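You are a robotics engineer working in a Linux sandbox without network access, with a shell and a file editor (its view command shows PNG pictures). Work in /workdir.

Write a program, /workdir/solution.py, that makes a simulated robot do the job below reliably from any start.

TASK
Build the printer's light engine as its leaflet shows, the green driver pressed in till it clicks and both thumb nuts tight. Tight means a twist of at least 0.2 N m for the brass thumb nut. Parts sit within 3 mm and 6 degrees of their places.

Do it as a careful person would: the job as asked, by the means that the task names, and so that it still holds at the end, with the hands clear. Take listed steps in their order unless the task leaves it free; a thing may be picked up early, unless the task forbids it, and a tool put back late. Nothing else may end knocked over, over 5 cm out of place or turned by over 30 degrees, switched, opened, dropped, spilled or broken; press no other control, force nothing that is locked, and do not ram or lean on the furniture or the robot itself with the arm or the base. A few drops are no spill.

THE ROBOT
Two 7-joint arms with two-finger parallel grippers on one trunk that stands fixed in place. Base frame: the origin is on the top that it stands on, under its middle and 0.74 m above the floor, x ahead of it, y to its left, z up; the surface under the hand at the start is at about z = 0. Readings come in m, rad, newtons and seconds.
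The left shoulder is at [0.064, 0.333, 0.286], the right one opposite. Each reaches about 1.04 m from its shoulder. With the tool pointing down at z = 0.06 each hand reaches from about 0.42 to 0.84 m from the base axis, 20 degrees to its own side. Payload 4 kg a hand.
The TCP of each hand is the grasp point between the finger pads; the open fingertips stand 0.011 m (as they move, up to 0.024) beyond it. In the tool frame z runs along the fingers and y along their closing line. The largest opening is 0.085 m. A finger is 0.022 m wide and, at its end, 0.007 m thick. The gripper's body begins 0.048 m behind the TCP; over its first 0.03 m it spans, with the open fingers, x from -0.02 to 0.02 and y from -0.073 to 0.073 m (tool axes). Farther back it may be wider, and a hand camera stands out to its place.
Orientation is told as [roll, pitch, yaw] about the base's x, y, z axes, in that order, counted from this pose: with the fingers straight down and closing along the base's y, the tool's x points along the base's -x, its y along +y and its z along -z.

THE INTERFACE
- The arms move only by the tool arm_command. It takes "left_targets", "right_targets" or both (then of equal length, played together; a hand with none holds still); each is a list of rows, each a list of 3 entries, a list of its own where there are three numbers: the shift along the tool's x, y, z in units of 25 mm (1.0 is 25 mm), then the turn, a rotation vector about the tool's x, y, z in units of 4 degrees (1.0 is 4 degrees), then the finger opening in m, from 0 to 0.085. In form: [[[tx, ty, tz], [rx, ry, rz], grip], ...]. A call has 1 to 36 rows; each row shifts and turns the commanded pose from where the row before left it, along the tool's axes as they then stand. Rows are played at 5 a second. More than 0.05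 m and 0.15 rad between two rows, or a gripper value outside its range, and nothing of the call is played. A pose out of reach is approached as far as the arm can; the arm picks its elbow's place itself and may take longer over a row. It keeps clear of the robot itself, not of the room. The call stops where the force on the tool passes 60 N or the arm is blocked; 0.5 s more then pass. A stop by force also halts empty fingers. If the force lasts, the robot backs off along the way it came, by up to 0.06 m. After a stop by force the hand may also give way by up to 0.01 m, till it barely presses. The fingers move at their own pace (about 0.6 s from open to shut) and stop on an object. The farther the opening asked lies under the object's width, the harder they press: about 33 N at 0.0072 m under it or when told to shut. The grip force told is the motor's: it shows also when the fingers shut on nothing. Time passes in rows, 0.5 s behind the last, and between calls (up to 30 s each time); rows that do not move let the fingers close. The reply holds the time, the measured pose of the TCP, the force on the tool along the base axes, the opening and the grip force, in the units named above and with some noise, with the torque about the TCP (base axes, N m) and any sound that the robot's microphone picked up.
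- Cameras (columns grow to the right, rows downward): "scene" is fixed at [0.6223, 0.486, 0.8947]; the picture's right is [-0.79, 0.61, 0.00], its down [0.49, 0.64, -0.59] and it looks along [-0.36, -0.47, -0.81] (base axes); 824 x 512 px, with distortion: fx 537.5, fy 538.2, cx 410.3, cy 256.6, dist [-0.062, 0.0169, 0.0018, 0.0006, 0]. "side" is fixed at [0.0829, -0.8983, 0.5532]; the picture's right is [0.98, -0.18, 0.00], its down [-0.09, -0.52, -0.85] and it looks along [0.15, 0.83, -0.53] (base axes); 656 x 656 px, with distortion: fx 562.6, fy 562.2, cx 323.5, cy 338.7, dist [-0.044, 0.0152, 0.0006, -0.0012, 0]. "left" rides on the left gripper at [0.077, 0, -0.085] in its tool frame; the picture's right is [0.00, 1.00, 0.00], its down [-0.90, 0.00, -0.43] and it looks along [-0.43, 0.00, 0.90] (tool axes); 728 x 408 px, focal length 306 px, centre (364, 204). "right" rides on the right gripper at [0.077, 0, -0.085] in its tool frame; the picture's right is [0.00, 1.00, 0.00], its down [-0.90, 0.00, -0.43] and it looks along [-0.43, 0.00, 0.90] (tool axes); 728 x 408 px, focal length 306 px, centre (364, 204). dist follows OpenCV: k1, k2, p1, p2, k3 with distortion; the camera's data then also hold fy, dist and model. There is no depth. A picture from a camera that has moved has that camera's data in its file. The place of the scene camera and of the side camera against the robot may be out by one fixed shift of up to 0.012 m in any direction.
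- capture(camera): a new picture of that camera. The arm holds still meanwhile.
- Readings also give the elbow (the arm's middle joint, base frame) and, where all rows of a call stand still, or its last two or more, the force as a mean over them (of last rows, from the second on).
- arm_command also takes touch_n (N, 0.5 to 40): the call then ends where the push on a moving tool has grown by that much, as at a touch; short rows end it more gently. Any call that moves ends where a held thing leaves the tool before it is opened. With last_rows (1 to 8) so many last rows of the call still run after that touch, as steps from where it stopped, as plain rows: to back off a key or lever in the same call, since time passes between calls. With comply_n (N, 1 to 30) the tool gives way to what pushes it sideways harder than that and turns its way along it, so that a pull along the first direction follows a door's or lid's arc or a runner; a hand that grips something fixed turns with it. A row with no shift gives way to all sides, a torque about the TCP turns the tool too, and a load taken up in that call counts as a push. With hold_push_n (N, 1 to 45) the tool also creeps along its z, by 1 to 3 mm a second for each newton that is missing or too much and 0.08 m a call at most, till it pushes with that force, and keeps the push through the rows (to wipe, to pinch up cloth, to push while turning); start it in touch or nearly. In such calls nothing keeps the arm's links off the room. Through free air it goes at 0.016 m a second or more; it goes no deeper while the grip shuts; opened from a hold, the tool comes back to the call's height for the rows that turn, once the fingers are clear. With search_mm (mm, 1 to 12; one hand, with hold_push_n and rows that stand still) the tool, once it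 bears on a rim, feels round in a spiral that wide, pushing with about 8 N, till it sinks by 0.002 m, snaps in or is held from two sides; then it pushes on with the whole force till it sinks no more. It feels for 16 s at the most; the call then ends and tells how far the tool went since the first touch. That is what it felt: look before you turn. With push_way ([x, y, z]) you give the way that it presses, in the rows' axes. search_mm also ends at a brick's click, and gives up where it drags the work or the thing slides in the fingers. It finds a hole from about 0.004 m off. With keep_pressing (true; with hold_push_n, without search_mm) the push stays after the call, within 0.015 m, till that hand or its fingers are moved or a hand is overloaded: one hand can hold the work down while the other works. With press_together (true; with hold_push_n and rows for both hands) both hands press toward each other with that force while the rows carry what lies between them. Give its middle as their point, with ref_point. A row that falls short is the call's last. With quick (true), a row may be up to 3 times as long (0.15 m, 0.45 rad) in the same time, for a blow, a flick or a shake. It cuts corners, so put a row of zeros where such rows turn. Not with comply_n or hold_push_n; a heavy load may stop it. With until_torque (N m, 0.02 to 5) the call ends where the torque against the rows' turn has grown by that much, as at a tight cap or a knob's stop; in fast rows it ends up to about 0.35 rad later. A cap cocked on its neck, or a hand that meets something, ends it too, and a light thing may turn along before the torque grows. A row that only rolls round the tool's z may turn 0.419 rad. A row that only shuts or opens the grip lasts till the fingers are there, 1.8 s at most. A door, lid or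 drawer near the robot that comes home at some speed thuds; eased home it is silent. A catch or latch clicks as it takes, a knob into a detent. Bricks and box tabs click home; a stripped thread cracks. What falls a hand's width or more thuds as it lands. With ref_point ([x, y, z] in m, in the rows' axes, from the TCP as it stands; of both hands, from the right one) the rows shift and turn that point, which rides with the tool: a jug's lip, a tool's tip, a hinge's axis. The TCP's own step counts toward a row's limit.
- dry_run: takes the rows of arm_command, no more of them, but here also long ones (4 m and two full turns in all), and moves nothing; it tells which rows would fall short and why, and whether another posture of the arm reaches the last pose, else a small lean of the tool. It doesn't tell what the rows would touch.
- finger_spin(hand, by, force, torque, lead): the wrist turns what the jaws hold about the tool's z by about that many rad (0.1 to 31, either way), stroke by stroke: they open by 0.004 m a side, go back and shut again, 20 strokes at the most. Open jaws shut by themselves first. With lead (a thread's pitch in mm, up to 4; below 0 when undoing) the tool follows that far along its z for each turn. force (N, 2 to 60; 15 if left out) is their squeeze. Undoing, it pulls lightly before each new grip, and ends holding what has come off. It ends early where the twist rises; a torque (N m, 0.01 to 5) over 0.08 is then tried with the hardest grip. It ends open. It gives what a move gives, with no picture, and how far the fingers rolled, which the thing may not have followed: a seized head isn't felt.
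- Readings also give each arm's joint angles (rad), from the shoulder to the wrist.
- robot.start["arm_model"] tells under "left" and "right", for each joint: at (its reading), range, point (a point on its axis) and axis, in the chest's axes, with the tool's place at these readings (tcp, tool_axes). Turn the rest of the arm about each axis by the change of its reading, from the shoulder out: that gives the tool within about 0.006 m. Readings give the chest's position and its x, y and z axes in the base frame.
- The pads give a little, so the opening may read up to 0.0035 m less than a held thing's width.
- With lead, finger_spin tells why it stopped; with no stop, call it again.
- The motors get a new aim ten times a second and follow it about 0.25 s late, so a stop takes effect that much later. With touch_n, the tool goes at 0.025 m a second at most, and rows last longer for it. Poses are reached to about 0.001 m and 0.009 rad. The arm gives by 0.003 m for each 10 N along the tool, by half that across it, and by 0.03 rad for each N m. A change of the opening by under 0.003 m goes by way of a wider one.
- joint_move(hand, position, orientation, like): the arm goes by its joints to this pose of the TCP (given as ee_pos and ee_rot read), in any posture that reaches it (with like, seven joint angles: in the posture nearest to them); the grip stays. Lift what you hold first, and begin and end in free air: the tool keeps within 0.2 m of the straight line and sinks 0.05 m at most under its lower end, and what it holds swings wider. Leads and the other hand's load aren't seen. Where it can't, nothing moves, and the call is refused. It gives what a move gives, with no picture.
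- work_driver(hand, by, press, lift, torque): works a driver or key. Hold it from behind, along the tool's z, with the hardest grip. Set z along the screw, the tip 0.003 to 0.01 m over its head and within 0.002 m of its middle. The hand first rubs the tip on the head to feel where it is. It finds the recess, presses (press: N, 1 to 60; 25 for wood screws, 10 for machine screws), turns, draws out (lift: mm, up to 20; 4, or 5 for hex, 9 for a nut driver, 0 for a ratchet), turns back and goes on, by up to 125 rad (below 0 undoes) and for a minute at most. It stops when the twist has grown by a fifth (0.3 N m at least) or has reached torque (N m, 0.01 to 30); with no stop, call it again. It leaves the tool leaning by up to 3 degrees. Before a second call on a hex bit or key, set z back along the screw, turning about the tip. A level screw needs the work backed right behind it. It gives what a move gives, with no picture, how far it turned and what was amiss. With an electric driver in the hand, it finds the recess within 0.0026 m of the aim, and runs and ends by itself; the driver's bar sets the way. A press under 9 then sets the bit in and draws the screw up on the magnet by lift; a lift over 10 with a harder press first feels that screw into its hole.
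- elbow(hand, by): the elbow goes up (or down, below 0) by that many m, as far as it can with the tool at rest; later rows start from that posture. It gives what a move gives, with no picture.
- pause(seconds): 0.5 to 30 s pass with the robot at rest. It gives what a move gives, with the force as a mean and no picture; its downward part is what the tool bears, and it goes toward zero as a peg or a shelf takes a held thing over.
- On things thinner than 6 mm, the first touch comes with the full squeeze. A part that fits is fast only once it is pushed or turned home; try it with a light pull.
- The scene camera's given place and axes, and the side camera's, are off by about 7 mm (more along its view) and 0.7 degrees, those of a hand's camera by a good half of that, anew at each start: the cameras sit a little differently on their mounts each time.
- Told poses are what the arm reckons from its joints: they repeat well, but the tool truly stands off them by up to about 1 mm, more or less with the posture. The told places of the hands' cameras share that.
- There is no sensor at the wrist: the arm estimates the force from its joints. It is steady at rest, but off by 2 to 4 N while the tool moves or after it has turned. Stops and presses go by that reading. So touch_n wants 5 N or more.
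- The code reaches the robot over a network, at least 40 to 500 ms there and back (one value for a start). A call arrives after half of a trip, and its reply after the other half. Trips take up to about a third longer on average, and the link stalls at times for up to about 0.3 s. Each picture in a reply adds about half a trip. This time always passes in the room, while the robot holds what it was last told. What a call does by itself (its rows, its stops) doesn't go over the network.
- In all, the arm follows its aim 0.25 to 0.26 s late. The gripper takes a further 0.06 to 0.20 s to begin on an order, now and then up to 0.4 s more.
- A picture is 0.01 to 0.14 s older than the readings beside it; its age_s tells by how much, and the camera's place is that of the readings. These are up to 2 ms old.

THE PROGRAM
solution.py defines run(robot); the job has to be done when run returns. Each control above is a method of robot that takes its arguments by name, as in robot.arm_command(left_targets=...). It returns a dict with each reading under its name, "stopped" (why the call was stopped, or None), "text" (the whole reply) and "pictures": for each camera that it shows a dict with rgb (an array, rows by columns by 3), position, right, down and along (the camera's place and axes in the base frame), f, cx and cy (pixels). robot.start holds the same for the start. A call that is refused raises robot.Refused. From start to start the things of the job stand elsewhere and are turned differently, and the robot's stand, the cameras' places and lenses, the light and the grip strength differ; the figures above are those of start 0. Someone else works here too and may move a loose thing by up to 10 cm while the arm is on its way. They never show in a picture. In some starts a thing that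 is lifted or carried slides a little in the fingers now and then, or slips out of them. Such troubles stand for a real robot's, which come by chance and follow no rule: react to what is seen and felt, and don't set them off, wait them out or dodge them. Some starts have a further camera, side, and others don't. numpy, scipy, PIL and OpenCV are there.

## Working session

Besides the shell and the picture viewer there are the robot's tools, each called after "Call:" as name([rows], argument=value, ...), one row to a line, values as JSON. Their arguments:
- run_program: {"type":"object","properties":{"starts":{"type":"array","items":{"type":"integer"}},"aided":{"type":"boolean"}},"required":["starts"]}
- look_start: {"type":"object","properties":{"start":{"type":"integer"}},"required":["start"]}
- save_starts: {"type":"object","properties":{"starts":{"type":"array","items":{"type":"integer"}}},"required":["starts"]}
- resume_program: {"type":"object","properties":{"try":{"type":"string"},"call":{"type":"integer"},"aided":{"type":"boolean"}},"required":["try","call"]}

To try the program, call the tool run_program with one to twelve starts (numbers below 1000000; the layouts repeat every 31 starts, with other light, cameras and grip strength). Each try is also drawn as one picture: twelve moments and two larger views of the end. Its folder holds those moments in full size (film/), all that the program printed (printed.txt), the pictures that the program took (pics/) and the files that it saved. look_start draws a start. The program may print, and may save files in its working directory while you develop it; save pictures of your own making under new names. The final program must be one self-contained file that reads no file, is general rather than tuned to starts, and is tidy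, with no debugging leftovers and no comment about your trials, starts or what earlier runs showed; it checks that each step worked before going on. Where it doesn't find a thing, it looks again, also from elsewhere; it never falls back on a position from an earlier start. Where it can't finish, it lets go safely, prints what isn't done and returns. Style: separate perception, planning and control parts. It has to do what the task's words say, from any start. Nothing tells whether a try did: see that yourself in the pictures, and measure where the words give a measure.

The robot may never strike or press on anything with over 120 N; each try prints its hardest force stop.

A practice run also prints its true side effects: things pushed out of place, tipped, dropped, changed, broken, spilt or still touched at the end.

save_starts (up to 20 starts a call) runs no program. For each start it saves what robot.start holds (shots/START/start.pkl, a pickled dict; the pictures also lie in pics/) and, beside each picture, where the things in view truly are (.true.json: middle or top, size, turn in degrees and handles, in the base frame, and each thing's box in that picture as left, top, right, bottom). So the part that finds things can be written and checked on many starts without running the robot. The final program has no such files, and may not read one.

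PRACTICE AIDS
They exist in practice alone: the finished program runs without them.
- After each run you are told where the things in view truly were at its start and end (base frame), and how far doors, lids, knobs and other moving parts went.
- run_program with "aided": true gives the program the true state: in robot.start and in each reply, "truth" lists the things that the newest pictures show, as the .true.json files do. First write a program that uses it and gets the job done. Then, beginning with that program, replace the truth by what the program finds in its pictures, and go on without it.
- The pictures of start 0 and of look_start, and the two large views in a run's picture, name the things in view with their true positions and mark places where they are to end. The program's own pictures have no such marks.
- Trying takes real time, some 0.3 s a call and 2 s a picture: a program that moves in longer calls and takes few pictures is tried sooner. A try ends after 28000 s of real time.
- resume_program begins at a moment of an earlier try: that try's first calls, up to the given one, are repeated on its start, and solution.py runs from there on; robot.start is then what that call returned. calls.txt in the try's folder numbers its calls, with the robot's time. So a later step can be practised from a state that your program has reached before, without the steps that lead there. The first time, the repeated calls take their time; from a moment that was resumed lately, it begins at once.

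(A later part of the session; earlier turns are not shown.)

```bash
cd /workdir; cat src/44_carry.py; cat src/34_plan.py
```

```text
class Carry:
    """Carries out one transfer. While the thing is in the hand, it isn't part of the scene."""

    def __init__(self, crew, transfer):
        self.crew, self.scene, self.transfer = crew, crew.scene, transfer
        self.thing, self.kind, self.grip = transfer.thing, transfer.thing.kind, transfer.grip
        self.arm = crew.use(transfer.hand)
        self.held = None    # the thing's pose in the tool frame
        self.snaps_before = self.arm.snaps

    def approach(self):
        """Goes over the thing and looks. Tells whether the plan still holds."""
        planned = self.thing.place
        self.crew.go_above(planned @ self.transfer.taking.turn @ self.grip.frame)
        view = self.arm.look()
        if Trace(view, self.kind.shape, planned, ROBOT_FEET, 1).share > 0.3:
            self._sight_thing(view)
        return distance(self.thing.place, planned) < 8 * MM and angle_between(self.thing.place, planned) < 6 * DEG

    def _sight_thing(self, view):
        if self.thing.fell:
            sighting = way_up(view, self.scene, self.thing)
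            if sighting.kind is not self.kind and sighting.sureness > 0.45:
                self.thing.kind, self.thing.place = sighting.kind, sighting.place
                raise Trouble(f"the {self.kind.name} lies another way up")
        found = find_again(view, self.scene, self.thing)
        if found is None:
            self.scene.lose(self.thing)
            raise Trouble(f"the {self.kind.name} isn't where it was")
        self.thing.move_to(found)

    def take(self):
        arm, taking = self.arm, self.transfer.taking
        arm.opening = taking.opening
        arm.move(raised(self.thing.place @ taking.turn @ self.grip.frame, NEAR))
        self._sight_thing(self.arm.look())
        tool = self.thing.place @ taking.turn @ self.grip.frame
        if distance(arm.tool, raised(tool, NEAR)) > 5 * MM:
            raise Trouble(f"the {self.kind.name} has moved")
        self._grasp(tool, inverse(self.grip.frame))

    def _grasp(self, tool, held):
        """Comes down to this pose, shuts the fingers and lifts the thing."""
        self.arm.feel(tool, 5 * MM)
        if distance(self.arm.tool, tool) > 3 * MM:
            raise Blocked(f"the fingers met something on their way down to the {self.kind.name}")
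        self.arm.set_fingers(self.grip.width - 8 * MM)
        if not self.arm.holds(self.grip.width):
            self.scene.lose(self.thing)
            raise Trouble(f"the fingers didn't get the {self.kind.name}")
        self.held = held
        self.scene.things.remove(self.thing)
        self.scene.last_poses[self.kind] = self.thing.place
        self.crew.rise(tool)
        self._look()

    def take_back(self, tool, held):
        """Takes the thing out of its seat again, as it was held before."""
        self.arm.move(raised(tool, NEAR))
        self._grasp(raised(tool, MM), held)

    def _look(self, may_swing=True):
        """Finds the thing in the hand anew, and returns the view."""
        if not self.arm.holds(self.grip.width):
            raise Trouble(f"the {self.kind.name} slipped out of the fingers")
        view = self.arm.look()
        self.held = find_held(view, self.kind, self.held, may_swing)
        return view

    def _has_swung(self, goal):
        """Whether the thing has turned in the fingers by more than the hand can make up for at this goal."""
        swing = angle_between(self.held, inverse(self.grip.frame))
        strain = self.crew.room(self.arm.hand).strain(goal @ inverse(self.held), self.grip.width, from_above=False)
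        return swing > (20 if np.isfinite(strain) else 8) * DEG

    def _check_hold(self, goal):
        if self._has_swung(goal):
            raise Trouble(f"the {self.kind.name} has turned in the fingers")

    def _bring_over(self, goal, purpose):
        """Carries the thing to above the goal, and tells which way round it is to go there."""
        stance = putting_stance(self.crew.room(self.arm.hand), self.kind, self.grip, goal, purpose)
        if stance.turn is None:
            raise Trouble(f"the hand can't bring the {self.kind.name} {purpose}")
        if purpose == TO_SEAT:
            self._check_hold(goal @ stance.turn)
        self.crew.go_above(goal @ stance.turn @ self.grip.frame, moved_balls(self.held, outline_balls(self.kind)))
        return stance.turn

    def _sight_sink(self):
        """Finds the thing in the hand and the heat sink in one picture."""
        view = self._look()
        return self.crew.sight_sink(view, [(self.kind.shape, view.tool @ self.held)])

    def _height_over(self, goal):
        return (inverse(goal) @ self.arm.tool @ self.held)[2, 3]

    def _line_up(self, seat):
        """Brings the thing to just over its seat, by sight, and returns its goal."""
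        goal = self.scene.sink.place @ seat
        for spare in (4 * MM, 0, 0, 0):
            self._check_hold(goal)
            self.arm.move(raised(goal, self.kind.hover + spare) @ inverse(self.held))
            goal = self._sight_sink() @ seat
            miss = inverse(goal) @ self.arm.tool @ self.held
            if np.hypot(*miss[:2, 3]) > 0.015:
                raise Trouble("the heat sink has moved")
            if np.hypot(*miss[:2, 3]) < 0.4 * MM and abs(heading(miss)) * self.kind.shape.radius < 0.4 * MM:
                break
        return goal

    def insert(self, seat):
        """Brings the thing into its seat, and keeps hold of it."""
        for _ in range(3):
            planned = self.scene.sink.place
            turned = seat @ self._bring_over(planned @ seat, TO_SEAT)
            if distance(self._sight_sink() @ seat, planned @ seat) < 8 * MM:
                break
        deep_enough = self.kind.proud + (1.3 if self.kind is NUT else 2.5) * MM
        for attempt in range(3):
            goal = self._line_up(turned)
            tool = goal @ inverse(self.held)
            self.arm.feel(raised(tool, self.kind.proud - 4 * MM), by_way_of=[raised(tool, self.kind.hover - MM)])
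            if attempt and self._height_over(goal) > deep_enough:
                self.arm.press(10, 4, search_mm=3)
                deep_enough = self.kind.proud + 2.5 * MM
            self._look(may_swing=False)
            if self._height_over(goal) < deep_enough:
                return
        raise Blocked(f"the {self.kind.name} doesn't go into its seat")

    def click_in(self):
        for force in (20, 28):
            self.arm.press(force, 11)
            if self.arm.snaps > self.snaps_before:
                return
        raise Trouble(f"the {self.kind.name} didn't click")

    def hand_over(self, seat=None):
        """Makes the thing part of the scene again: in this seat, or else on the table."""
        self.thing.place = flattened(self.arm.tool @ self.held) if seat is None else self.scene.sink.place @ seat
        self.thing.seat, self.thing.fell, self.thing.leans = seat, bool(self.kind.righted), False
        self.held = None
        self.scene.things.append(self.thing)

    def leave(self):
        """Opens the fingers and goes up. Returns a view taken on the way."""
        tool = self.arm.tool
        self.arm.set_fingers(self.grip.width + LEAVE_SLACK)
        self.arm.move(raised(tool, NEAR), 0.01)
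        view = self.arm.look()
        self.crew.rise(tool)
        return view

    def _lower(self, goal):
        self.arm.move(raised(goal, NEAR) @ inverse(self.held))
        self._look()
        self.arm.move(raised(goal, 0.008) @ inverse(self.held))
        self.arm.feel(raised(goal, -2 * MM) @ inverse(self.held))

    def _tip_back(self, goal):
        """Sets the low end of a thing that has swung on the table, and lowers the rest about that."""
        tool, points = goal @ self.grip.frame, self.kind.shape.points
        swung, tips = tool @ self.held, apply(tool, (0, 0, fingertip(self.grip.width)))
        low = points[apply(swung, points)[:, 2].argmin()]
        lever = apply(inverse(swung), tips) - low
        way = [twist(apply(goal @ twist(low, share * turn_of(inverse(goal) @ swung)), lever) - tips) @ tool
               for share in np.linspace(1, 0, 4)]
        self.arm.move(raised(way[0], 0.01))
        self.arm.feel(way[-1], 8 * MM, by_way_of=way[:-1])
        self.held = inverse(self.arm.tool) @ goal

    def set_down(self, spot, purpose):
        goal = spot @ self._bring_over(spot, purpose)
        self._look()
        if self._has_swung(goal):
            self._tip_back(goal)
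        else:
            self._lower(goal)
        if purpose == UPRIGHT:
            self.thing.kind, self.held = self.kind.righted, self.held @ self.kind.lying
        self.hand_over()
        self.leave()


TO_SEAT, ASIDE, UPRIGHT = "into its seat", "to a handier spot", "back on its feet"


@dataclasses.dataclass(eq=False)
class Grip:
    frame: np.ndarray    # the tool's pose in the part's frame
    width: float
    lean: float
    cost: float
    rough: bool          # whether it only does to move the part about on the table


@dataclasses.dataclass
class Stance:
    """How a hand stands to a thing, or to the place that the thing goes to."""

    cost: float
    turn: np.ndarray = None    # from that pose to the pose that the thing has in the grip
    opening: float = None


@dataclasses.dataclass
class Transfer:
    """One hand takes a thing to a goal."""

    cost: float
    hand: str = None
    thing: Thing = None
    grip: Grip = None
    taking: Stance = None
    goal: np.ndarray = None
    purpose: str = None


def cheaper(*options):
    return min(options, key=lambda option: option.cost)


@functools.lru_cache(maxsize=None)
def grips(kind):
    """The grips on this kind of part, the plainest first."""
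    found = []
    for rank, (turn, width, tip, offset) in enumerate(kind.holds):
        for lean in np.array([0, 12, -12, 24, -24, 34, -34, 44, -40, -46, 50, 56, 62]) * DEG:
            ends = pose(offset * MM, 0, tip * MM + 0.011 * abs(np.sin(lean)), turn * DEG)
            cost = 1.5 * (rank > 0) + 10 * (abs(offset) > 40) + (lean / 0.2) ** 2 * (1.4 if lean < 0 else 1)
            rough = abs(offset) > 40 or not -35 * DEG < lean < 45 * DEG
            found.append(Grip(ends @ leaning(lean) @ pose(z=-fingertip(width * MM)), width * MM, lean,
                              cost / 4 if kind.righted else cost, rough))
    return sorted(found, key=lambda grip: grip.cost)


def serves(grip, kind, purpose):
    """Whether a grip can serve this purpose at all."""
    if purpose == UPRIGHT:
        return (inverse(kind.lying) @ grip.frame)[2, 2] < -0.45
    return purpose == ASIDE or not (grip.rough or (kind is NUT and grip.lean))


def alike_turns(kind):
    return turns_round(1 if kind.righted and not kind.round else kind.sides)


def free_stroke(room, tool):
    """How far the hand can screw a nut on from this pose in one stroke, and how tight that is."""
    stroke, strain = 0, 0
    for angle in np.arange(0.4, 2.9, 0.4):
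        here = room.strain(tool @ pose(yaw=angle), 0.04, from_above=False)
        if here > (8 if stroke > 0.6 else 30):
            break
        stroke, strain = angle - 0.2, max(strain, here)
    return stroke, strain / 2 + (2.6 / stroke if stroke > 0.5 else np.inf)


def wrist_cost(room, tool):
    joints = room.chain.posture(tool)
    return 0.5 if joints is None else 0.05 * joints[6] ** 2


def taking_stance(room, kind, grip, place):
    """The best way to take a thing. If need be the fingers come down askew and turn it as they shut."""
    best = Stance(np.inf)
    between = pose(apply(grip.frame, (0, 0, fingertip(grip.width)))[0])
    for skew in np.array([0, 20, -20, 38, -38, 48, -48] if kind.shape.radius > 1.8 * grip.width else [0]) * DEG:
        opening = min(round((grip.width + 0.022 * abs(np.sin(skew))) / np.cos(skew) + PICK_SLACK, 4), 0.085)
        for alike in alike_turns(kind):
            turn = alike @ between @ pose(yaw=skew) @ inverse(between)
            tool = place @ turn @ grip.frame
            cost = 25 * abs(skew) + (tool[2, 1] / 0.15) ** 2 + 8 * tilt(place) * (1 + tool[2, 2])
            if skew and room.gap_to_things(moved_balls(place @ turn, outline_balls(kind))) < 2 * MM:
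                cost += 25
            if cost < best.cost:
                cost += room.strain(tool, opening)
            if cost < best.cost:
                cost += 20 * room.hides(apply(place, (0, 0, kind.middle)), raised(tool, NEAR))
                best = cheaper(best, Stance(cost + wrist_cost(room, tool), turn, opening))
    return best


def putting_stance(room, kind, grip, place, purpose):
    best, opening = Stance(np.inf), grip.width + LEAVE_SLACK
    screwing = kind is NUT and purpose == TO_SEAT
    turns = [turn @ inverse(kind.lying) for turn in turns_round(18)] if purpose == UPRIGHT else alike_turns(kind)
    for turn in turns:
        tool = place @ turn @ grip.frame
        cost = room.strain(tool, opening)
        if screwing and cost < best.cost:
            cost += free_stroke(room, tool)[1]
        if purpose == UPRIGHT and cost < best.cost:
            outline = moved_balls(place @ turn, outline_balls(kind))
            cost += 30 * (min(room.gap_to_things(outline), *room.terrain.distance(outline)) < 0.015)
        best = cheaper(best, Stance(cost + wrist_cost(room, tool @ pose(yaw=1.3 * screwing)), turn, opening))
    return best


def outline_balls(kind):
    return np.pad(kind.shape.points[::9], ((0, 0), (0, 1)))


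class Planner:
    """Chooses the hand, the grip and the turns for the next step, given each hand's room."""

    DETOUR = 6

    def __init__(self, scene, rooms, busy_hand, failed):
        self.scene, self.rooms, self.busy_hand, self.failed = scene, rooms, busy_hand, failed
        self.known = {}

    def _once(self, method, hand, thing, grip, place, *more):
        key = method, hand, thing, grip, place.tobytes(), more
            self.known[key] = method(self.rooms(hand, thing), thing.kind, grip, place, *more)

    def _transfer(self, thing, source, goals, purpose, limit):
        """The best transfer, or one of infinite cost where none costs less than the limit."""
        best = Transfer(np.inf)
        for grip, hand in itertools.product(grips(thing.kind), HANDS):
            cost = grip.cost * (1 if purpose == TO_SEAT else 0.5) + 0.5 * (hand != self.busy_hand)
            cost += 3 * sum((one.thing, one.hand, one.grip) == (thing, hand, grip) for one in self.failed) ** 2
            if cost >= limit or not serves(grip, thing.kind, purpose):
                continue
            taking = self._once(taking_stance, hand, thing, grip, source)
            for rank, goal in enumerate(goals):
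                total = cost + taking.cost + 0.3 * rank
                if total < limit:
                    total += self._once(putting_stance, hand, thing, grip, goal, purpose).cost
                if total < limit:
                    best, limit = Transfer(total, hand, thing, grip, taking, goal, purpose), total
        return best

    def _first_leg(self, things, goals, purpose):
        """The next transfer that brings one of the things to a goal, if need be by way of the table."""
        best = Transfer(np.inf)
        for thing in things:
            best = cheaper(best, self._transfer(thing, thing.place, goals, purpose, best.cost))
        limit = best.cost - self.DETOUR
        for thing in things if limit > 1 else ():
            for spot in itertools.islice(self._free_spots(thing), 16 if thing.kind.round else 48):
                second = self._transfer(thing, spot, goals, purpose, limit)
                first = self._transfer(thing, thing.place, [spot], ASIDE, max(0, min(limit, 1e3) - second.cost))
                if first.cost + second.cost < limit:
                    best = dataclasses.replace(first, cost=first.cost + second.cost + self.DETOUR)
                    limit = first.cost + second.cost - 0.5
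        return best

    def toward(self, things, seat):
        """The next transfer on the way of one of the things to the seat.

        Those that lie on other things go first, then those that stand.
        """
        things = [thing for thing in things if thing.leans] or things
        best = self._first_leg([thing for thing in things if not thing.kind.righted], [seat], TO_SEAT)
        for thing in things:
            if best.hand is None and thing.kind.righted:
                step = 5 if thing.kind.round else 40
                spots = list(itertools.islice(self._free_spots(thing), 0, 12 * step, step))
                best = self._first_leg([thing], spots, UPRIGHT)
        return best

    def resting_spot(self, transfer):
        """Where the hand best sets its thing down again, if the transfer can't be finished."""
        def cost(spot):
            away = distance(spot, thing.place)
            return putting_stance(room, thing.kind, transfer.grip, spot, ASIDE).cost + 5 * away + 30 * (away < 0.1)

        thing, room = transfer.thing, self.rooms(transfer.hand)
        return min([flattened(thing.place), *itertools.islice(self._free_spots(thing), 0, 75, 3)], key=cost)

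    def tightening(self, nut):
        """The hand and the stance for screwing on a nut that sits on its stud."""
        stances = {hand: putting_stance(self.rooms(hand, nut), NUT, grips(NUT)[0], nut.place, TO_SEAT)
                   for hand in HANDS}
        hand = min(HANDS, key=lambda hand: stances[hand].cost + (hand != self.busy_hand))
        return hand, stances[hand]

    def _free_spots(self, thing):
        """Poses on bare table with room round them, the handiest first."""
        terrain, others = self.scene.terrain, self.scene.solids(thing)
        middle = (np.mean([one.place[:2, 3] for one in [thing] + self.scene.of(SINK)], axis=0) + (0.4, 0)) / 2
        cells = terrain.grid[::4, ::4][terrain.height[::4, ::4] == 0]
        cells = cells[clearance(ROBOT_FEET, np.pad(cells, ((0, 0), (0, 1)))) > 0.06 + thing.kind.shape.radius]
        for one in self.failed:
            cells = cells[np.linalg.norm(cells - one.goal[:2, 3], axis=1) > 0.05]
        outline = thing.kind.shape.points[::5] * (1, 1, 0)
        for x, y in cells[np.argsort(np.linalg.norm(cells - middle, axis=1))]:
            for yaw in (0,) if thing.kind.round else np.arange(8 if thing.kind.righted else 4) * np.pi / 4:
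                ground = apply(pose(x, y, 0, yaw), outline)
                if (terrain.distance(ground).min() > 0.04
                        and all(shape.distance(apply(inverse(place), ground)).min() > 0.025
                                for shape, place in others if distance(place, pose(x, y)) < 0.3)
                        and not overlaps(thing.kind, pose(x, y, 0, yaw), others)):
                    yield pose(x, y, 0, yaw)
```

```bash
cd /workdir; cat src/46_build.py src/42_crew.py
```

```text
class Nuts:
    """Screws the thumb nuts down their studs."""

    THREAD = 40                          # how far a nut turns till it is tight, in rad
    RUN_ON = 33                          # and how far it goes on before the other one does
    TWISTS = (0.33, 0.27, 0.23, 0.205)   # in N m; a nut gets the highest that the fingers give without slipping

    def __init__(self, crew):
        self.crew, self.scene = crew, crew.scene
        self.turned = collections.Counter()

    def _height(self, nut):
        return NUT.proud * max(1 - self.turned[nut] / self.THREAD, 0)

    def _turn(self, nut, home, angle, torque):
        """Turns the nut stroke by stroke, and tells whether it has come tight.

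        Home is the pose at which a stroke begins once the nut is down.
        """
        arm = self.crew.arm
        stroke = max(free_stroke(self.crew.room(arm.hand, nut), home)[0], 0.4)
        for _ in range(int(angle / stroke) + 1):
            if angle_between(arm.tool, home) > 0.1:
                arm.roll_back(raised(home, self._height(nut)))
            rolled, tight = arm.spin(stroke, torque)
            self.turned[nut] += rolled
            nut.seat = pose(*nut.seat[:2, 3], NUT.seats[0][2, 3] + self._height(nut))
            nut.place = self.scene.sink.place @ nut.seat
            if tight:
                return True
        return False

    def run_on(self, nut):
        """Starts the nut that the hand has just set on its stud."""
        self.turned[nut] = 0
        self._turn(nut, raised(self.crew.arm.tool, -NUT.proud), self.RUN_ON, self.TWISTS[-1])

    def _get_round(self, nut, hand, grip):
        """Brings the open fingers down round the nut, and returns the tool's pose."""
        arm, planned = self.crew.use(hand), nut.place
        self.crew.go_above(planned @ grip)
        self.crew.sight_sink(arm.look())
        if distance(nut.place, planned) > 8 * MM:
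            raise Trouble("the heat sink has moved")
        arm.opening = grips(NUT)[0].width + PICK_SLACK
        arm.move(raised(nut.place @ grip, 0.02))
        place = find_seated(arm.look(), self.scene, nut)
        if place is None:
            self.scene.lose(nut)
            raise Trouble("the thumb nut is no longer on its stud")
        tool = twist(place[:3, 3] - nut.place[:3, 3]) @ nut.place @ grip
        arm.feel(tool, 5 * MM)
        if distance(arm.tool, tool) > 3 * MM:
            raise Blocked("the fingers didn't get round the thumb nut")
        return tool

    def tighten(self, nut, hand, stance):
        if stance.turn is None:
            raise Trouble("no hand can get at the thumb nut")
        home = raised(self._get_round(nut, hand, stance.turn @ grips(NUT)[0].frame), -self._height(nut))
        tight = any(self._turn(nut, home, max(self.THREAD + 4 - self.turned[nut], 2), torque)
                    for torque in self.TWISTS)
        self.crew.rise(self.crew.arm.tool)
        if not tight:
            raise Trouble("the thumb nut hasn't come tight")


class Builder:
    """Goes through the leaflet's steps."""

    def __init__(self, robot):
        self.scene = Scene(robot.start)
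        self.crew = Crew(robot, self.scene)
        self.nuts = Nuts(self.crew)
        self.failed = []
        self.doubtful = []       # parts that went into their seats, but don't look right there
        self.to_tighten = list(reversed(NUT.seats))
        self.sought_at = None    # how many things were known after the last search

    def to_place(self):
        return [(kind, seat) for kind in STEPS for seat in kind.seats if self.scene.in_seat(kind, seat) is None]

    def build(self):
        patience = collections.defaultdict(lambda: 24)
        while self.to_tighten:
            step = len(self.to_place()), len(self.to_tighten)
            patience[step] -= 1
            if patience[step] < 0:
                raise Stuck("a step failed again and again")
            try:
                self.go_on()
            except Trouble as trouble:
                print(f"Trouble: {trouble}.")
                patience[step] -= 4 * isinstance(trouble, Blocked)
                self.let_go()

    def go_on(self):
        if not self.scene.things:
            self.crew.survey()
        kind, seat = next(iter(self.to_place()), (None, None))
        self.find_missing(kind)
        if kind:
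            self.place(kind, seat)
        else:
            self.tighten()

    def let_go(self):
        """Opens the working hand and takes it up out of the way. What it holds is first lowered till it rests."""
        arm = self.crew.arm
        with contextlib.suppress(Trouble):
            if arm.loaded:
                arm.feel(raised(arm.tool, 0.02 - arm.tool[2, 3]), 0.01)
            arm.set_fingers(max(arm.opening, arm.width + LEAVE_SLACK))
            self.crew.back_off()

    def planner(self):
        return Planner(self.scene, functools.partial(self.crew.room, once_parked=True),
                       self.crew.arm.hand, self.failed)

    def find_missing(self, kind):
        """Looks for things that have gone missing, and looks again if the next step needs them."""
        def needed():
            return SINK if self.scene.lacking(SINK) else None if self.scene.loose(kind) else kind

        lost = any(map(self.scene.lacking, STEPS)) and len(self.scene.things) != self.sought_at
        for attempt in range(2):
            if needed() or (lost and not attempt):
                self.crew.search()
                self.sought_at = len(self.scene.things)
        if needed():
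            raise Stuck(f"a {needed().name} is nowhere to be seen")

    def place(self, kind, seat):
        """Brings a part into the seat, or one step nearer to that."""
        transfer = self.planner().toward(self.scene.loose(kind), self.scene.sink.place @ seat)
        if transfer.hand is None:
            self.doubt(kind)
            return
        carry = Carry(self.crew, transfer)
        try:
            if not carry.approach():
                return
            carry.take()
            if transfer.purpose == TO_SEAT:
                self.mount(carry, seat)
            else:
                carry.set_down(transfer.goal, transfer.purpose)
        except Trouble:
            self.break_off(carry)
            raise

    def doubt(self, kind):
        """No hand can bring a part of this kind. Those that have fallen may have been seen wrongly."""
        fallen = [thing for thing in self.scene.loose(kind)
                  if (thing.fell or thing.leans) and not self.scene.times_disproved(thing)]
        if not fallen:
            raise Stuck(f"no hand can bring a {kind.name} to its place")
        for thing in fallen:
            self.scene.lose(thing)

    def break_off(self, carry):
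        """Ends a transfer that has failed. A thing that is still in the hand is set down."""
        self.failed.append(carry.transfer)
        if carry.held is None:
            return
        if carry.arm.holds(carry.grip.width):
            self.crew.back_off()
            carry.set_down(self.planner().resting_spot(carry.transfer), ASIDE)
        else:
            self.scene.slips[carry.kind.part] = carry.arm.tool

    def mount(self, carry, seat, second_try=False):
        """Puts the part that is held into the seat. If it doesn't look right there, it's set in anew."""
        carry.insert(seat)
        if carry.kind is DRIVER:
            carry.click_in()
        hold = carry.arm.tool, carry.held
        carry.hand_over(seat)
        if carry.kind is NUT:
            self.nuts.run_on(carry.thing)
            carry.leave()
            return
        view = carry.leave()
        if is_seated(view, self.scene, carry.thing, self.crew.sight_sink(view) @ carry.thing.seat):
            return
        if second_try or carry.kind is DRIVER:
            self.doubtful.append(carry.kind.name)
        else:
            print(f"The {carry.kind.name} doesn't look seated, and is set in anew.")
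            carry.take_back(*hold)
            self.mount(carry, seat, second_try=True)

    def tighten(self):
        nut = self.scene.in_seat(NUT, self.to_tighten[0])
        self.nuts.tighten(nut, *self.planner().tightening(nut))
        del self.to_tighten[0]

    def report(self):
        missing = collections.Counter(kind.name for kind, _ in self.to_place())
        undone = [f"{count} x {name} not in place" for name, count in missing.items()]
        undone += [f"a {name} went in, but doesn't look seated" for name in self.doubtful]
        undone += ["the thumb nuts aren't tight"] if self.to_tighten else []
        print(f"Not done: {'; '.join(undone)}." if undone else "The light engine is built.")


def run(robot):
    builder = Builder(robot)
    try:
        builder.build()
    except Stuck as reason:
        print(f"Giving up: {reason}.")
        builder.let_go()
    builder.report()


class Crew:
    """The two arms. One works at a time, while the other is parked."""

    def __init__(self, robot, scene):
        self.scene = scene
        self.arms = {hand: Arm(robot, hand) for hand in HANDS}
        self.arm = self.arms["left"]
        self.parked = set()
        self.sink_missed = 0

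    def _other(self, hand):
        return self.arms[HANDS[hand == HANDS[0]]]

    def room(self, hand, *left_out, once_parked=False):
        other = self._other(hand)
        joints = parking(other.joints) if once_parked and other not in self.parked else other.joints
        return Room(self.arms[hand].chain, self.scene.terrain, self.scene.solids(*left_out),
                    arm_balls(other.chain, joints))

    def use(self, hand):
        """Makes this hand the working one."""
        other = self._other(hand)
        if other not in self.parked:
            self.arm = other
            self.travel(parking(other.joints))
        self.arm, self.parked = self.arms[hand], {other}
        return self.arm

    def travel(self, joints, load=None):
        arm = self.arm
        route = None if joints is None else self.room(arm.hand).route(arm.joints, joints, round(arm.width, 3), load)
        if route is None:
            raise Trouble("no way is clear for the arm")
        arm.follow(route)

    def go_above(self, tool, load=None):
        self.travel(self.arm.chain.posture(self.room(self.arm.hand).above(tool)), load)

    def rise(self, tool):
        """Goes up to the pose above this one, first of all straight up."""
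        above = self.room(self.arm.hand).above(tool)
        if distance(above, raised(tool, LIFT)) > MM:
            self.arm.move(raised(tool, NEAR))
        self.arm.move(above)

    def back_off(self):
        """Goes gently up from wherever the working hand is, as far as it easily reaches."""
        tool = self.arm.tool
        for height in np.arange(0.2 - tool[2, 3], 0, -0.02):
            if height < 0.06 or self.arm.chain.posture(raised(tool, height)) is not None:
                return self.arm.feel(raised(tool, height), 0.01)

    def sight_sink(self, view, load=()):
        """The heat sink's pose as this view shows it. The scene takes it over."""
        found = find_again(view, self.scene, self.scene.sink, load)
        self.sink_missed = self.sink_missed + 1 if found is None else 0
        if self.sink_missed > 1:
            self.scene.lose(self.scene.sink)
        if found is None:
            raise Trouble("the heat sink isn't where it was")
        self.scene.move_sink(flattened(found))
        return found

    def _views_at(self, postures, least_gap):
        """Takes a picture in each of these postures, as far as the working hand can get there."""
        for joints in postures:
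            room, opening = self.room(self.arm.hand), round(self.arm.width, 3)
            roomy = min(room.gaps(joints, opening, hand_balls(opening)[0])) > least_gap
            route = roomy and room.route(self.arm.joints, joints, opening)
            if route:
                with contextlib.suppress(Trouble):
                    self.arm.follow(route)
                yield self.arm.look()

    def _views_from(self, table):
        for hand in sorted(HANDS, key=lambda hand: hand != self.arm.hand):
            yield from self._views_at(lookouts(self.use(hand).chain, table), 0.02)

    def survey(self):
        """Finds the things of the job, and calibrates the cameras on the way."""
        survey = Survey(self.scene)
        open_views = [arm.camera.first_view for arm in self.arms.values()]
        for view in open_views:
            find_pads(view)
            survey.add(view)
        for table in (LOOKOUTS, FURTHER_LOOKOUTS):
            for view in self._views_from(table):
                survey.add(view)
            survey.calibrate(open_views)
            if survey.is_sure():
                break
        survey.conclude()

    def search(self):
        """Looks for what the scene lacks, first from where the hand is, then from elsewhere."""
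        survey = Survey(self.scene, after_mishap=True)
        self.arm.set_fingers(0.085)
        if not survey.add_till_sure(itertools.chain([self.arm.look()], self._views_from(LOOKOUTS))):
            if any(self._inspect(kind) for kind in STEPS if self.scene.lacking(kind)):
                return
            survey.add_till_sure(self._views_from(FURTHER_LOOKOUTS))
        survey.conclude()

    def _inspect(self, kind):
        """Looks closely where a part may have fallen on other things. Tells whether it was found."""
        for spot in self.scene.landing_spots(kind):
            postures = {hand: close_lookouts(self.room(hand, once_parked=True), spot) for hand in HANDS}
            arm = self.use(max(HANDS, key=lambda hand: len(postures[hand]) + 0.5 * (hand == self.arm.hand)))
            views = list(self._views_at(postures[arm.hand], 0))
            thing = find_leaning(views, self.scene, kind, spot) if len(views) > 1 else None
            if thing:
                self.scene.things.append(thing)
                self.scene.settle()
                return True
        return False
```

```bash
cd /workdir; ls; ls -d */038* 038* 2>/dev/null | head; d=$(ls -d */*038*60* *038*60* 2>/dev/null | head -1); echo $d; cat dev/pics.py | head -30
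```

```text
dev
pics
runs
shots
solution.py
src
start0
v
runs/038_start51
runs/038_start52
runs/038_start53
runs/038_start54
runs/038_start55
runs/038_start56
runs/038_start57
runs/038_start58
runs/038_start59
runs/038_start60
runs/038_start60
from lib import *
ims=[];sc=float(sys.argv[1])
for a in sys.argv[2:]:
    r,ns=a.split(':');R=Rec(r.replace('s','_start'))
    for n in ns.split(','):
        o=n.endswith('o');n=int(n.strip('o'));n=min(k for k in R.looks if k>=n);v=R.view(n)
        if o:
            S=R.scene(n,False);so=S.solids()+([(v.held[0].shape,v.tool@find_held(v,*v.held,True))] if v.held else [])
            im=draw([(v,a,b,[x for x in so if x[1] is not b]) for a,b in so if distance(b,v.tool)<.35 or a is so[0][0]],max(sc,1),label=f'{r}:{n}');ims.append(im if sc>=1 else cv2.resize(im,None,fx=sc,fy=sc,interpolation=cv2.INTER_AREA))
        else:ims.append(bgr(v,sc,f'{r}:{n}'))
pack(ims,'a',1480)
```

```bash
cd /workdir; sed -n 128,180p runs/038_start60/log.txt | cut -c1-220; echo ......; sed -n 445,480p runs/038_start60/log.txt | cut -c1-220
```

```text
    find_held [ 0.1 -0.  -0.8  0.1  0.5  0.1] a0.78 TRUE d[ 0.2  0.  -1.1] yaw0 tilt1 (0.0s)
    find_near heat sink [ 0.  -0.   0.8  0.   0.   0. ] a0.60 c1.00 TRUE d[-0.  -0.9 -0.8] yaw0 tilt0 (0.1s)
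94 203.3 r arm_comma touch [541.2 -32.4  59.8] F [-1.2, -3.2, 6.2] w 0.032 g 16.5  
95 look right
    find_held [-0.1  0.  -0.9  0.1  1.   0. ] a0.77 TRUE d[-0.7 -0.7 -0.4] yaw0 tilt0 (0.0s)
    _height_over [-0.9  0.2  0.2  0.   0.7  0.1] (0.0s)
96 205.4 r arm_comma  [541.1 -32.4  59.8] F [0.7, -0.5, -0.7] w 0.0384 g 0.0  
97 207.1 r arm_comma  [540.6 -32.9  95.8] F [1.0, -0.2, -1.0] w 0.0384 g 0.0  
98 look right
99 209.0 r arm_comma  [540.7 -32.8 174.3] F [0.5, 0.0, -2.5] w 0.0384 g 0.1  
    find_near heat sink [-0.6 -0.   0.3  0.   0.   0.3] a0.64 c1.00 TRUE d[-0.6 -0.9 -0.3] yaw-0 tilt0 (0.1s)
    is_seated lamp bar True [-0.1  0.1  0.1  0.2 -0.4 -0. ] a0.60 TRUE d[-0.6 -0.9  0.2] yaw-0 tilt0 (0.0s)
    toward ===== lamp bar left cost 38.3 lean 56 w32 op53 spot from [994.4 -75.7   0.    0.    0.  122.4] (5.6s)
100 218.0 r joint_mov  [ 470.3 -223.5  875.3] F [-1.8, 2.2, -2.2] w 0.0384 g 0.0  
101 219.1 r pause  [ 470.3 -223.9  875.1] F [-1.5, 1.3, -2.0] w 0.0384 g 0.0 q [ 0.34 -0.    0.09  0.45  0.    1.5  -0.55]  
102 221.7 l joint_mov  [805.7  28.3 600.1] F [2.2, 0.2, -0.8] w 0.0852 g 0.0  
103 224.2 l joint_mov  [949.5 -17.4 139.8] F [-0.8, -0.6, -0.7] w 0.0852 g 0.1  
104 225.4 l pause  [949.5 -17.4 139.5] F [1.4, -0.6, -1.4] w 0.0852 g 0.1 q [ 0.26  1.32 -0.02  0.5  -0.7   0.48  0.88]  
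105 look left
    find_near lamp bar [ 2.   2.  -0.3  0.   0.  -0. ] a0.70 c1.00 TRUE d[0.3 0.1 0.8] yaw-0 tilt0 (0.1s)
106 227.4 l arm_comma  [946.5 -16.8  64.2] F [2.0, 0.3, -0.6] w 0.0532 g 0.2  
107 look left
    find_near lamp bar [-0.1  0.1 -0.3  0.   0.  -0.1] a0.77 c1.00 TRUE d[0.3 0.3 0.8] yaw-0 tilt0 (0.1s)
108 230.0 l arm_comma touch [947.6 -15.9  24.2] F [-1.1, -1.0, -0.8] w 0.0532 g 0.0  
109 231.2 l arm_comma  [947.7 -16.2  25. ] F [-2.1, -0.7, 1.5] w 0.0352 g 20.6  
110 233.3 l arm_comma  [946.1 -17.  139.1] F [-2.5, -0.8, -1.2] w 0.0331 g 17.1  
111 look left
    find_held [ 30.   -1.1  13.6   0.4 -74.1  -2.5] a0.46 TRUE d[  4.8 -18.6 -13.3] yaw-17 tilt57 (0.7s)
112 237.4 l joint_mov  [822.1  37.2 200.9] F [-1.4, -1.9, -1.1] w 0.0331 g 16.2  
113 240.4 l joint_mov  [727.5  73.2 141.8] F [-3.0, 0.6, 1.8] w 0.0324 g 20.0  
114 241.6 l pause  [727.4  73.3 141.6] F [-3.2, 0.1, 1.9] w 0.0324 g 20.1 q [ 0.14  0.83 -0.01  1.7  -2.    0.57  2.46]  
115 look left
    find_held [ -11.3   -2.1   39.7   -0.3 -143.3   -6.1] a0.71 TRUE d[ 58.9 -63.7 -16.2] yaw-13 tilt60 (0.6s)
116 246.0 l arm_comma  [905.5 -93.9 120.1] F [-1.8, 0.2, 0.8] w 0.0324 g 19.4  
REFUSED arm_command the rows must be a list of 1 to 36 entries
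    __init__ !!!!! ('the robot refused a move (the rows must be a list of 1 to 36 entries)',) (0.0s)
117 250.0 l arm_comma touch [904.8 -93.3 200.1] F [-0.4, 0.6, -3.1] w 0.0324 g 19.6  
118 254.9 l joint_mov  [767.5  33.1 139.5] F [-0.5, 0.3, -2.6] w 0.032 g 19.9  
119 256.1 l pause  [767.5  33.  139. ] F [-0.5, -0.1, -2.1] w 0.032 g 19.8 q [ 0.23  0.9   0.03  1.51 -1.89  0.51  2.26]  
120 look left
    find_held [ -21.8   -2.1   49.     0.6 -159.3   -6.5] a0.45 TRUE d[ 71.5 -70.6 -16.7] yaw-6 tilt48 (0.1s)
121 259.9 l arm_comma  [ 927.4 -118.4  106.1] F [-0.4, -0.1, -2.6] w 0.032 g 19.6  ['left hand out of reach, approached as far as the arm can: row 13 (row 13: joint 4 at its end (1 is at the shoulder); short by 0.02 m an
122 261.1 l arm_comma  [ 927.3 -119.8  105.8] F [-1.0, -0.5, -4.1] w 0.032 g 19.7  ['left hand out of reach, approached as far as the arm can: row 1 (row 1: joint 4 at its end (1 is at the shoulder); short by 0.018 m and
    __init__ !!!!! ("the hand doesn't reach where it has to",) (0.0s)
123 264.5 l arm_comma touch [ 925.8 -119.2   48.6] F [2.9, -0.2, 0.8] w 0.032 g 19.5  ['left hand out of reach, approached as far as the arm can: row 7 (row 7: joint 4 at its end (1 is at the shoulder); short by 0.01 m a
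124 265.5 l arm_comma  [ 925.6 -119.    49.4] F [2.6, -0.6, 0.5] w 0.0376 g 0.1  
125 268.2 l arm_comma touch [ 925.3 -118.6   99.7] F [-1.7, -0.8, 1.2] w 0.0376 g 0.0  
126 269.7 l arm_comma  [ 925.1 -119.    99.6] F [-1.4, -0.2, 0.9] w 0.0848 g 0.0  
127 look left
    is_sure True [('bar', 1, 0.28)] (0.0s)
    search 16 (3.0s)
    toward ===== lamp bar right cost 41.8 lean 44 w32 op69 spot from [ 977.8 -170.     0.     0.     0.   135.1] (5.8s)
128 281.6 l joint_mov  [822.8  10.5 592.3] F [-0.5, -1.7, 0.2] w 0.0848 g 0.1  
......
333 951.7 r arm_comma  [ 970.1 -159.2   33.6] F [-0.3, -0.3, 8.2] w 0.0252 g 1.6  
    __init__ !!!!! ("the fingers didn't get the lamp bar",) (0.0s)
334 953.5 r arm_comma  [ 969.8 -159.1   33.4] F [1.5, 0.2, -0.1] w 0.0316 g 0.0  
335 960.8 r arm_comma touch [ 970.1 -159.3  191.7] F [0.5, -0.1, -1.1] w 0.0316 g 0.0  
336 962.4 r arm_comma  [ 970.2 -159.2  191.7] F [0.7, -0.2, -1.2] w 0.0852 g 0.0  
337 look right
    is_sure True [('bar', 1, 0.3)] (0.0s)
    search 16 (4.0s)
    toward ===== lamp bar right cost 56.0 lean 56 w32 op53 spot from [1011.9 -185.3    0.     0.     0.   138.9] (9.7s)
338 978.9 r joint_mov  [ 952.2 -142.3  138.9] F [-1.4, -0.9, 2.7] w 0.0852 g 0.1  
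339 980.0 r pause  [ 952.4 -142.6  138.5] F [-2.1, -1.1, 0.8] w 0.0852 g 0.0 q [ 0.41  1.31  0.02  0.52  0.96  0.76 -1.31]  
340 look right
    find_near lamp bar [-0.2  0.   0.2  0.   0.   0.2] a0.68 c1.00 TRUE d[-1.1  0.5  0.3] yaw-0 tilt0 (0.0s)
341 982.5 r arm_comma  [ 952.7 -141.8   64.3] F [-1.1, -1.6, 0.3] w 0.0532 g 0.0  
342 look right
    find_near lamp bar [ 0.3  0.4  0.6  0.   0.  -0.3] a0.77 c1.00 TRUE d[-0.7  0.6 -0.1] yaw0 tilt0 (0.0s)
343 985.6 r arm_comma touch [ 953.  -142.1   24.2] F [-0.6, 1.0, -1.1] w 0.0532 g 0.0  
344 986.7 r arm_comma  [ 952.9 -142.1   24.5] F [-1.5, 1.0, -0.8] w 0.0356 g 20.9  
345 988.8 r arm_comma  [ 951.7 -143.   139.4] F [1.6, 0.1, -1.2] w 0.0328 g 16.5  
346 look right
    find_held [ 29.7  -1.6   4.5  -0.3 -69.6  -3.6] a0.39 TRUE d[ 12.5  -8.3 -20. ] yaw-5 tilt59 (1.0s)
347 992.6 r joint_mov  [785.2 139.5 138.8] F [1.3, 1.1, -1.0] w 0.0328 g 21.2  
348 993.7 r pause  [785.2 139.5 138.6] F [1.6, 1.3, -1.2] w 0.0328 g 20.7 q [ 0.8   1.15  0.03  0.9   1.17  0.67 -1.61]  
349 look right
    find_held [ 11.9  -2.5  20.5   0.3 -75.2  -5.6] a0.79 TRUE d[19.5 -3.9  3.9] yaw-5 tilt59 (0.7s)
350 997.5 r arm_comma  [881.2 139.9 156.6] F [0.3, 2.5, -0.8] w 0.0328 g 20.8  ['right hand out of reach, approached as far as the arm can: row 6 (row 6: joint 4 at its end (1 is at the shoulder); short by 0.014 m and 0.
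351 998.7 r arm_comma  [883.  138.7 157.5] F [0.2, 1.8, -1.3] w 0.0328 g 20.1  ['right hand out of reach, approached as far as the arm can: row 1 (row 1: joint 4 at its end (1 is at the shoulder); short by 0.012 m and 0.
    __init__ !!!!! ("the hand doesn't reach where it has to",) (0.0s)
352 1001.4 r arm_comma touch [881.1 137.2 199. ] F [-0.1, -0.1, 0.2] w 0.0328 g 20.6  
353 1005.2 r joint_mov  [825.3  59.5 138.9] F [0.7, 1.2, -2.0] w 0.0328 g 20.7  
354 1006.3 r pause  [825.5  59.3 138.6] F [0.5, 1.4, -1.4] w 0.0328 g 20.8 q [ 0.65  1.1  -0.01  1.03  1.33  0.55 -1.68]  
355 look right
    find_held [ 12.   -2.6  20.5   0.3 -75.1  -5.6] a0.76 TRUE d[19.2 -4.1  3.7] yaw-5 tilt59 (0.0s)
356 1008.8 r arm_comma  [934.6  59.5 158.2] F [-0.7, -0.8, -2.0] w 0.0328 g 20.5  
357 1017.8 r arm_comma touch [817.8  57.7  31.7] F [0.3, 0.2, -0.8] w 0.032 g 19.0  
358 1019.2 r arm_comma  [817.7  58.   31.7] F [-0.3, 1.2, 1.0] w 0.0376 g 0.0  
```

```bash
cd /workdir; cat dev/wrap.py; cat dev/x15.py; cat dev/mkx.py; grep -n "BAR" src/15_things.py
```

```text
# ---- dev logging ----
import pickle, time, traceback, sys
np.set_printoptions(precision=3, suppress=True, linewidth=250)
_LOG = open('log.txt', 'w', buffering=1); _REC = open('rec.pkl', 'wb'); _S = dict(n=0, t=0, b=None, c=None, truth=[])
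_CAP = 1750; _T0 = time.time(); _EXP = {}
def _six(T): return np.r_[T[:3, 3] / MM, turn_of(T) / DEG].round(1)
def _log(*a): print(*a, file=_LOG)
def _rec(*a): pickle.dump(a, _REC); _REC.flush()
def _kn(k): return k.name + (str(FALLEN.index(k)) if k in FALLEN else '')
def _state():
    b, c = _S['b'], _S['c']
    return dict(things=[(_kn(t.kind), t.place, t.seat) for t in b.scene.things], cams={h: (a.camera.error, a.camera.offset) for h, a in b.crew.arms.items()},
                held=None if c is None or c.held is None else (_kn(c.kind), c.held))
class _Spy:
    def __init__(s, r): s._r = r; s.start = r.start; s.Refused = r.Refused
    def __getattr__(s, name):
        f = getattr(s._r, name)
        def g(**k):
            h = k.get('hand') or k.get('camera') or ('left' if 'left_targets' in k else 'right' if 'right_targets' in k else _S['b'].crew.arm.hand)
            if _S['t'] > _CAP or time.time() - _T0 > 2.3 * _CAP: raise RuntimeError('cap')
            try: r = f(**k)
            except s.Refused as e: _log('REFUSED', name, e); raise
            _S['n'] += 1
            if name == 'capture':
                _S['truth'] = r.get('truth', [])
                _rec('look', _S['n'], h, _S['b'].crew.arms[h].width if h in HANDS else 0, {a: b for a, b in r['pictures'][h].items() if a != 'rgb'}, _state(), _S['truth']); _log(_S['n'], 'look', h)
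            elif name != 'dry_run':
                _S['t'] = r['time_s']
                ex = [l for l in r['text'].split('\n') if not l.startswith(('left_', 'right_', 'time_s', 'chest', 'stopped')) and 'joints allow' not in l]
                _log(_S['n'], r['time_s'], h[0], name[:9], ','.join(a[:5] for a in k if a in ('touch_n', 'hold_push_n', 'search_mm')), (np.array(r[h + '_ee_pos']) / MM).round(1), 'F', r[h + '_ft_force'], 'w', r[h + '_grip_width'], 'g', r[h + '_grasp_force'],
                     *(['q', np.round(r[h + '_joint angles'], 2)] if name in ('pause', 'finger_spin') else []), (r['stopped'] or '')[:110], ex or '')
            return r
        return g
def _spy(owner, name, show):
    f = owner[name] if isinstance(owner, dict) else getattr(owner, name)
    def g(*a, **k):
        t = time.process_time(); r = f(*a, **k)
        try: m = show(r, *a, **k)
        except Exception as e: m = 'spy error %r' % e
        if m is not None: _log('   ', name, m, '(%.1fs)' % (time.process_time() - t))
        return r
    if isinstance(owner, dict): owner[name] = g
    else: setattr(owner, name, g)
def _true(kind, P):
    key = kind.name.split()[-1]
    T = [t for t in _S['truth'] if key == t['name'].split()[-1] or key == 'driver' and key in t['name']]
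    if not T: return ''
    t = min(T, key=lambda t: np.linalg.norm(t['centre'] - P[:3, 3])); c = apply(P, (0, 0, t['size'][2] / 2))
    return 'TRUE d%s yaw%.0f tilt%s' % (((t['centre'] - c) / MM).round(1), 0 if kind.round else wrap(t['yaw'] - heading(P) / DEG, 180), t['tilt'])
_G = globals()
_spy(_G, 'find_near', lambda r, v, k, P, *a: '%s %s a%.2f c%.2f %s' % (k.name, _six(inverse(P) @ r[0]), r[1], colour_match(v, k, r[0], a[0]), _true(k, r[0])))
_spy(_G, 'find_again', lambda r, v, s, t, *a: 'NONE' if r is None else 'MOVED %s' % _six(inverse(t.place) @ r) if distance(r, t.place) > .008 else None)
_spy(_G, 'find_held', lambda r, v, k, h, *a: '%s a%.2f %s' % (_six(r @ _S['c'].grip.frame), agreement([(v, k.shape, v.tool @ r, [])]), _true(k, v.tool @ r)))
def _seated(r, v, s, t, g):
    P, a = fit([v], t.kind.shape, g, [2 * MM] * 3 + [.03, .03, 0 if t.kind.round else .03], s.solids(t)); return '%s %s %s a%.2f %s' % (t.kind.name, r, _six(inverse(g) @ P), a, _true(t.kind, g))
_spy(_G, 'is_seated', _seated)
_spy(_G, 'find_leaning', lambda r, V, s, k, spot: '%s n%d ' % (spot, len(V)) + ('NOTHING' if r is None else '%s %s tilt%.0f a%.2f %s' % (_kn(r.kind), _six(r.place), tilt(r.place) / DEG, agreement([(v, r.kind.shape, r.place, s.solids()) for v in V]), _true(r.kind, r.place))))
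_spy(Planner, 'toward', lambda r, *a: 'NO PLAN' if r.hand is None else '===== %s %s cost %.1f lean %.0f w%.0f op%.0f %s from %s' % (_kn(r.thing.kind), r.hand, r.cost, r.grip.lean / DEG, r.grip.width / MM, r.taking.opening / MM, r.purpose.split()[-1], _six(r.thing.place)))
_spy(Carry, '__init__', lambda r, c, *a: _S.update(c=c))
_spy(Builder, '__init__', lambda r, b, *a: _S.update(b=b))
_spy(Carry, '_height_over', lambda r, c, g: _six(inverse(g) @ c.arm.tool @ c.held))
for _m in ('survey', 'search'): _spy(Crew, _m, lambda r, c, *a, **k: (_rec('survey', _S['n'], c.scene.terrain.height, _state()), len(c.scene.things))[1])
_spy(Survey, 'is_sure', lambda r, s: '%s %s' % (r, [(_kn(t.kind).split()[-1], len(g), round(float(s.weight(g)), 2)) for t, g in s.groups()]))
_spy(Trouble, '__init__', lambda r, e, *a: '!!!!! %s' % (a,))
_run = run
def run(robot):
    t = time.time(); _rec('start', robot.start)
    try: _EXP.get(tuple(np.round(robot.start['left_ee_pos'], 3)), _EXP.get('all', _run))(_Spy(robot))
    except Exception: print(traceback.format_exc()[-700:]); _log(traceback.format_exc())
    print('calls', _S['n'], 'sim', _S['t'], 'real %.0f cpu %.0f' % (time.time() - t, time.process_time()))

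def _only(robot, kinds, tighten=False):
    b = Builder(robot); b.crew.survey()
    for kind in kinds:
        for seat in kind.seats:
            for _ in range(8):
                if b.scene.in_seat(kind, seat): break
                try: b.find_missing(kind); b.place(kind, seat)
                except Trouble as e: print(e); b.let_go()
    for _ in range(6 * tighten):
        try:
            if b.to_tighten: b.tighten()
        except Trouble as e: print(e); b.let_go()
def _survey(robot): _only(robot, [])
def _bars(robot): _only(robot, [BAR])
def _nuts(robot): _only(robot, [HOOD, NUT], True)
def _far(robot): _only(robot, [BAR, FAN, DRIVER])
"""mkx.py name:start,start ... -> dispatch lines"""
import sys,pickle,numpy as np
for a in sys.argv[1:]:
    f,ss=a.split(':')
    for s in ss.split(','):
        if s=='all':print("_EXP['all'] = %s"%f);continue
        d=pickle.load(open(f'/workdir/shots/{s}/start.pkl','rb'));print('_EXP[%s] = %s'%(tuple(float(x) for x in np.round(d['left_ee_pos'],3)),f))
174:BAR = Kind("lamp bar", bar_shape(), 0.0085, [patch(WHITE, (-54, -21, 21, 54), (-8, 0, 8), [8])],
188:STEPS = (BAR, HOLDER, LENS, FAN, DRIVER, HOOD, NUT)
197:BAR_ON_END = tipped(BAR, BAR.shape, middle=4.6, roll=0, height=71, top=142, trust=0.9,
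214:    BAR_ON_END,
215:    tipped(BAR_ON_END, BAR_ON_END.shape, middle=71, roll=90, height=15.9, top=31.8, trust=0.8,
217:    tipped(BAR_ON_END, BAR_ON_END.shape, middle=71, roll=0, height=4.6, top=9.2, sides=2, trust=0.8,
```

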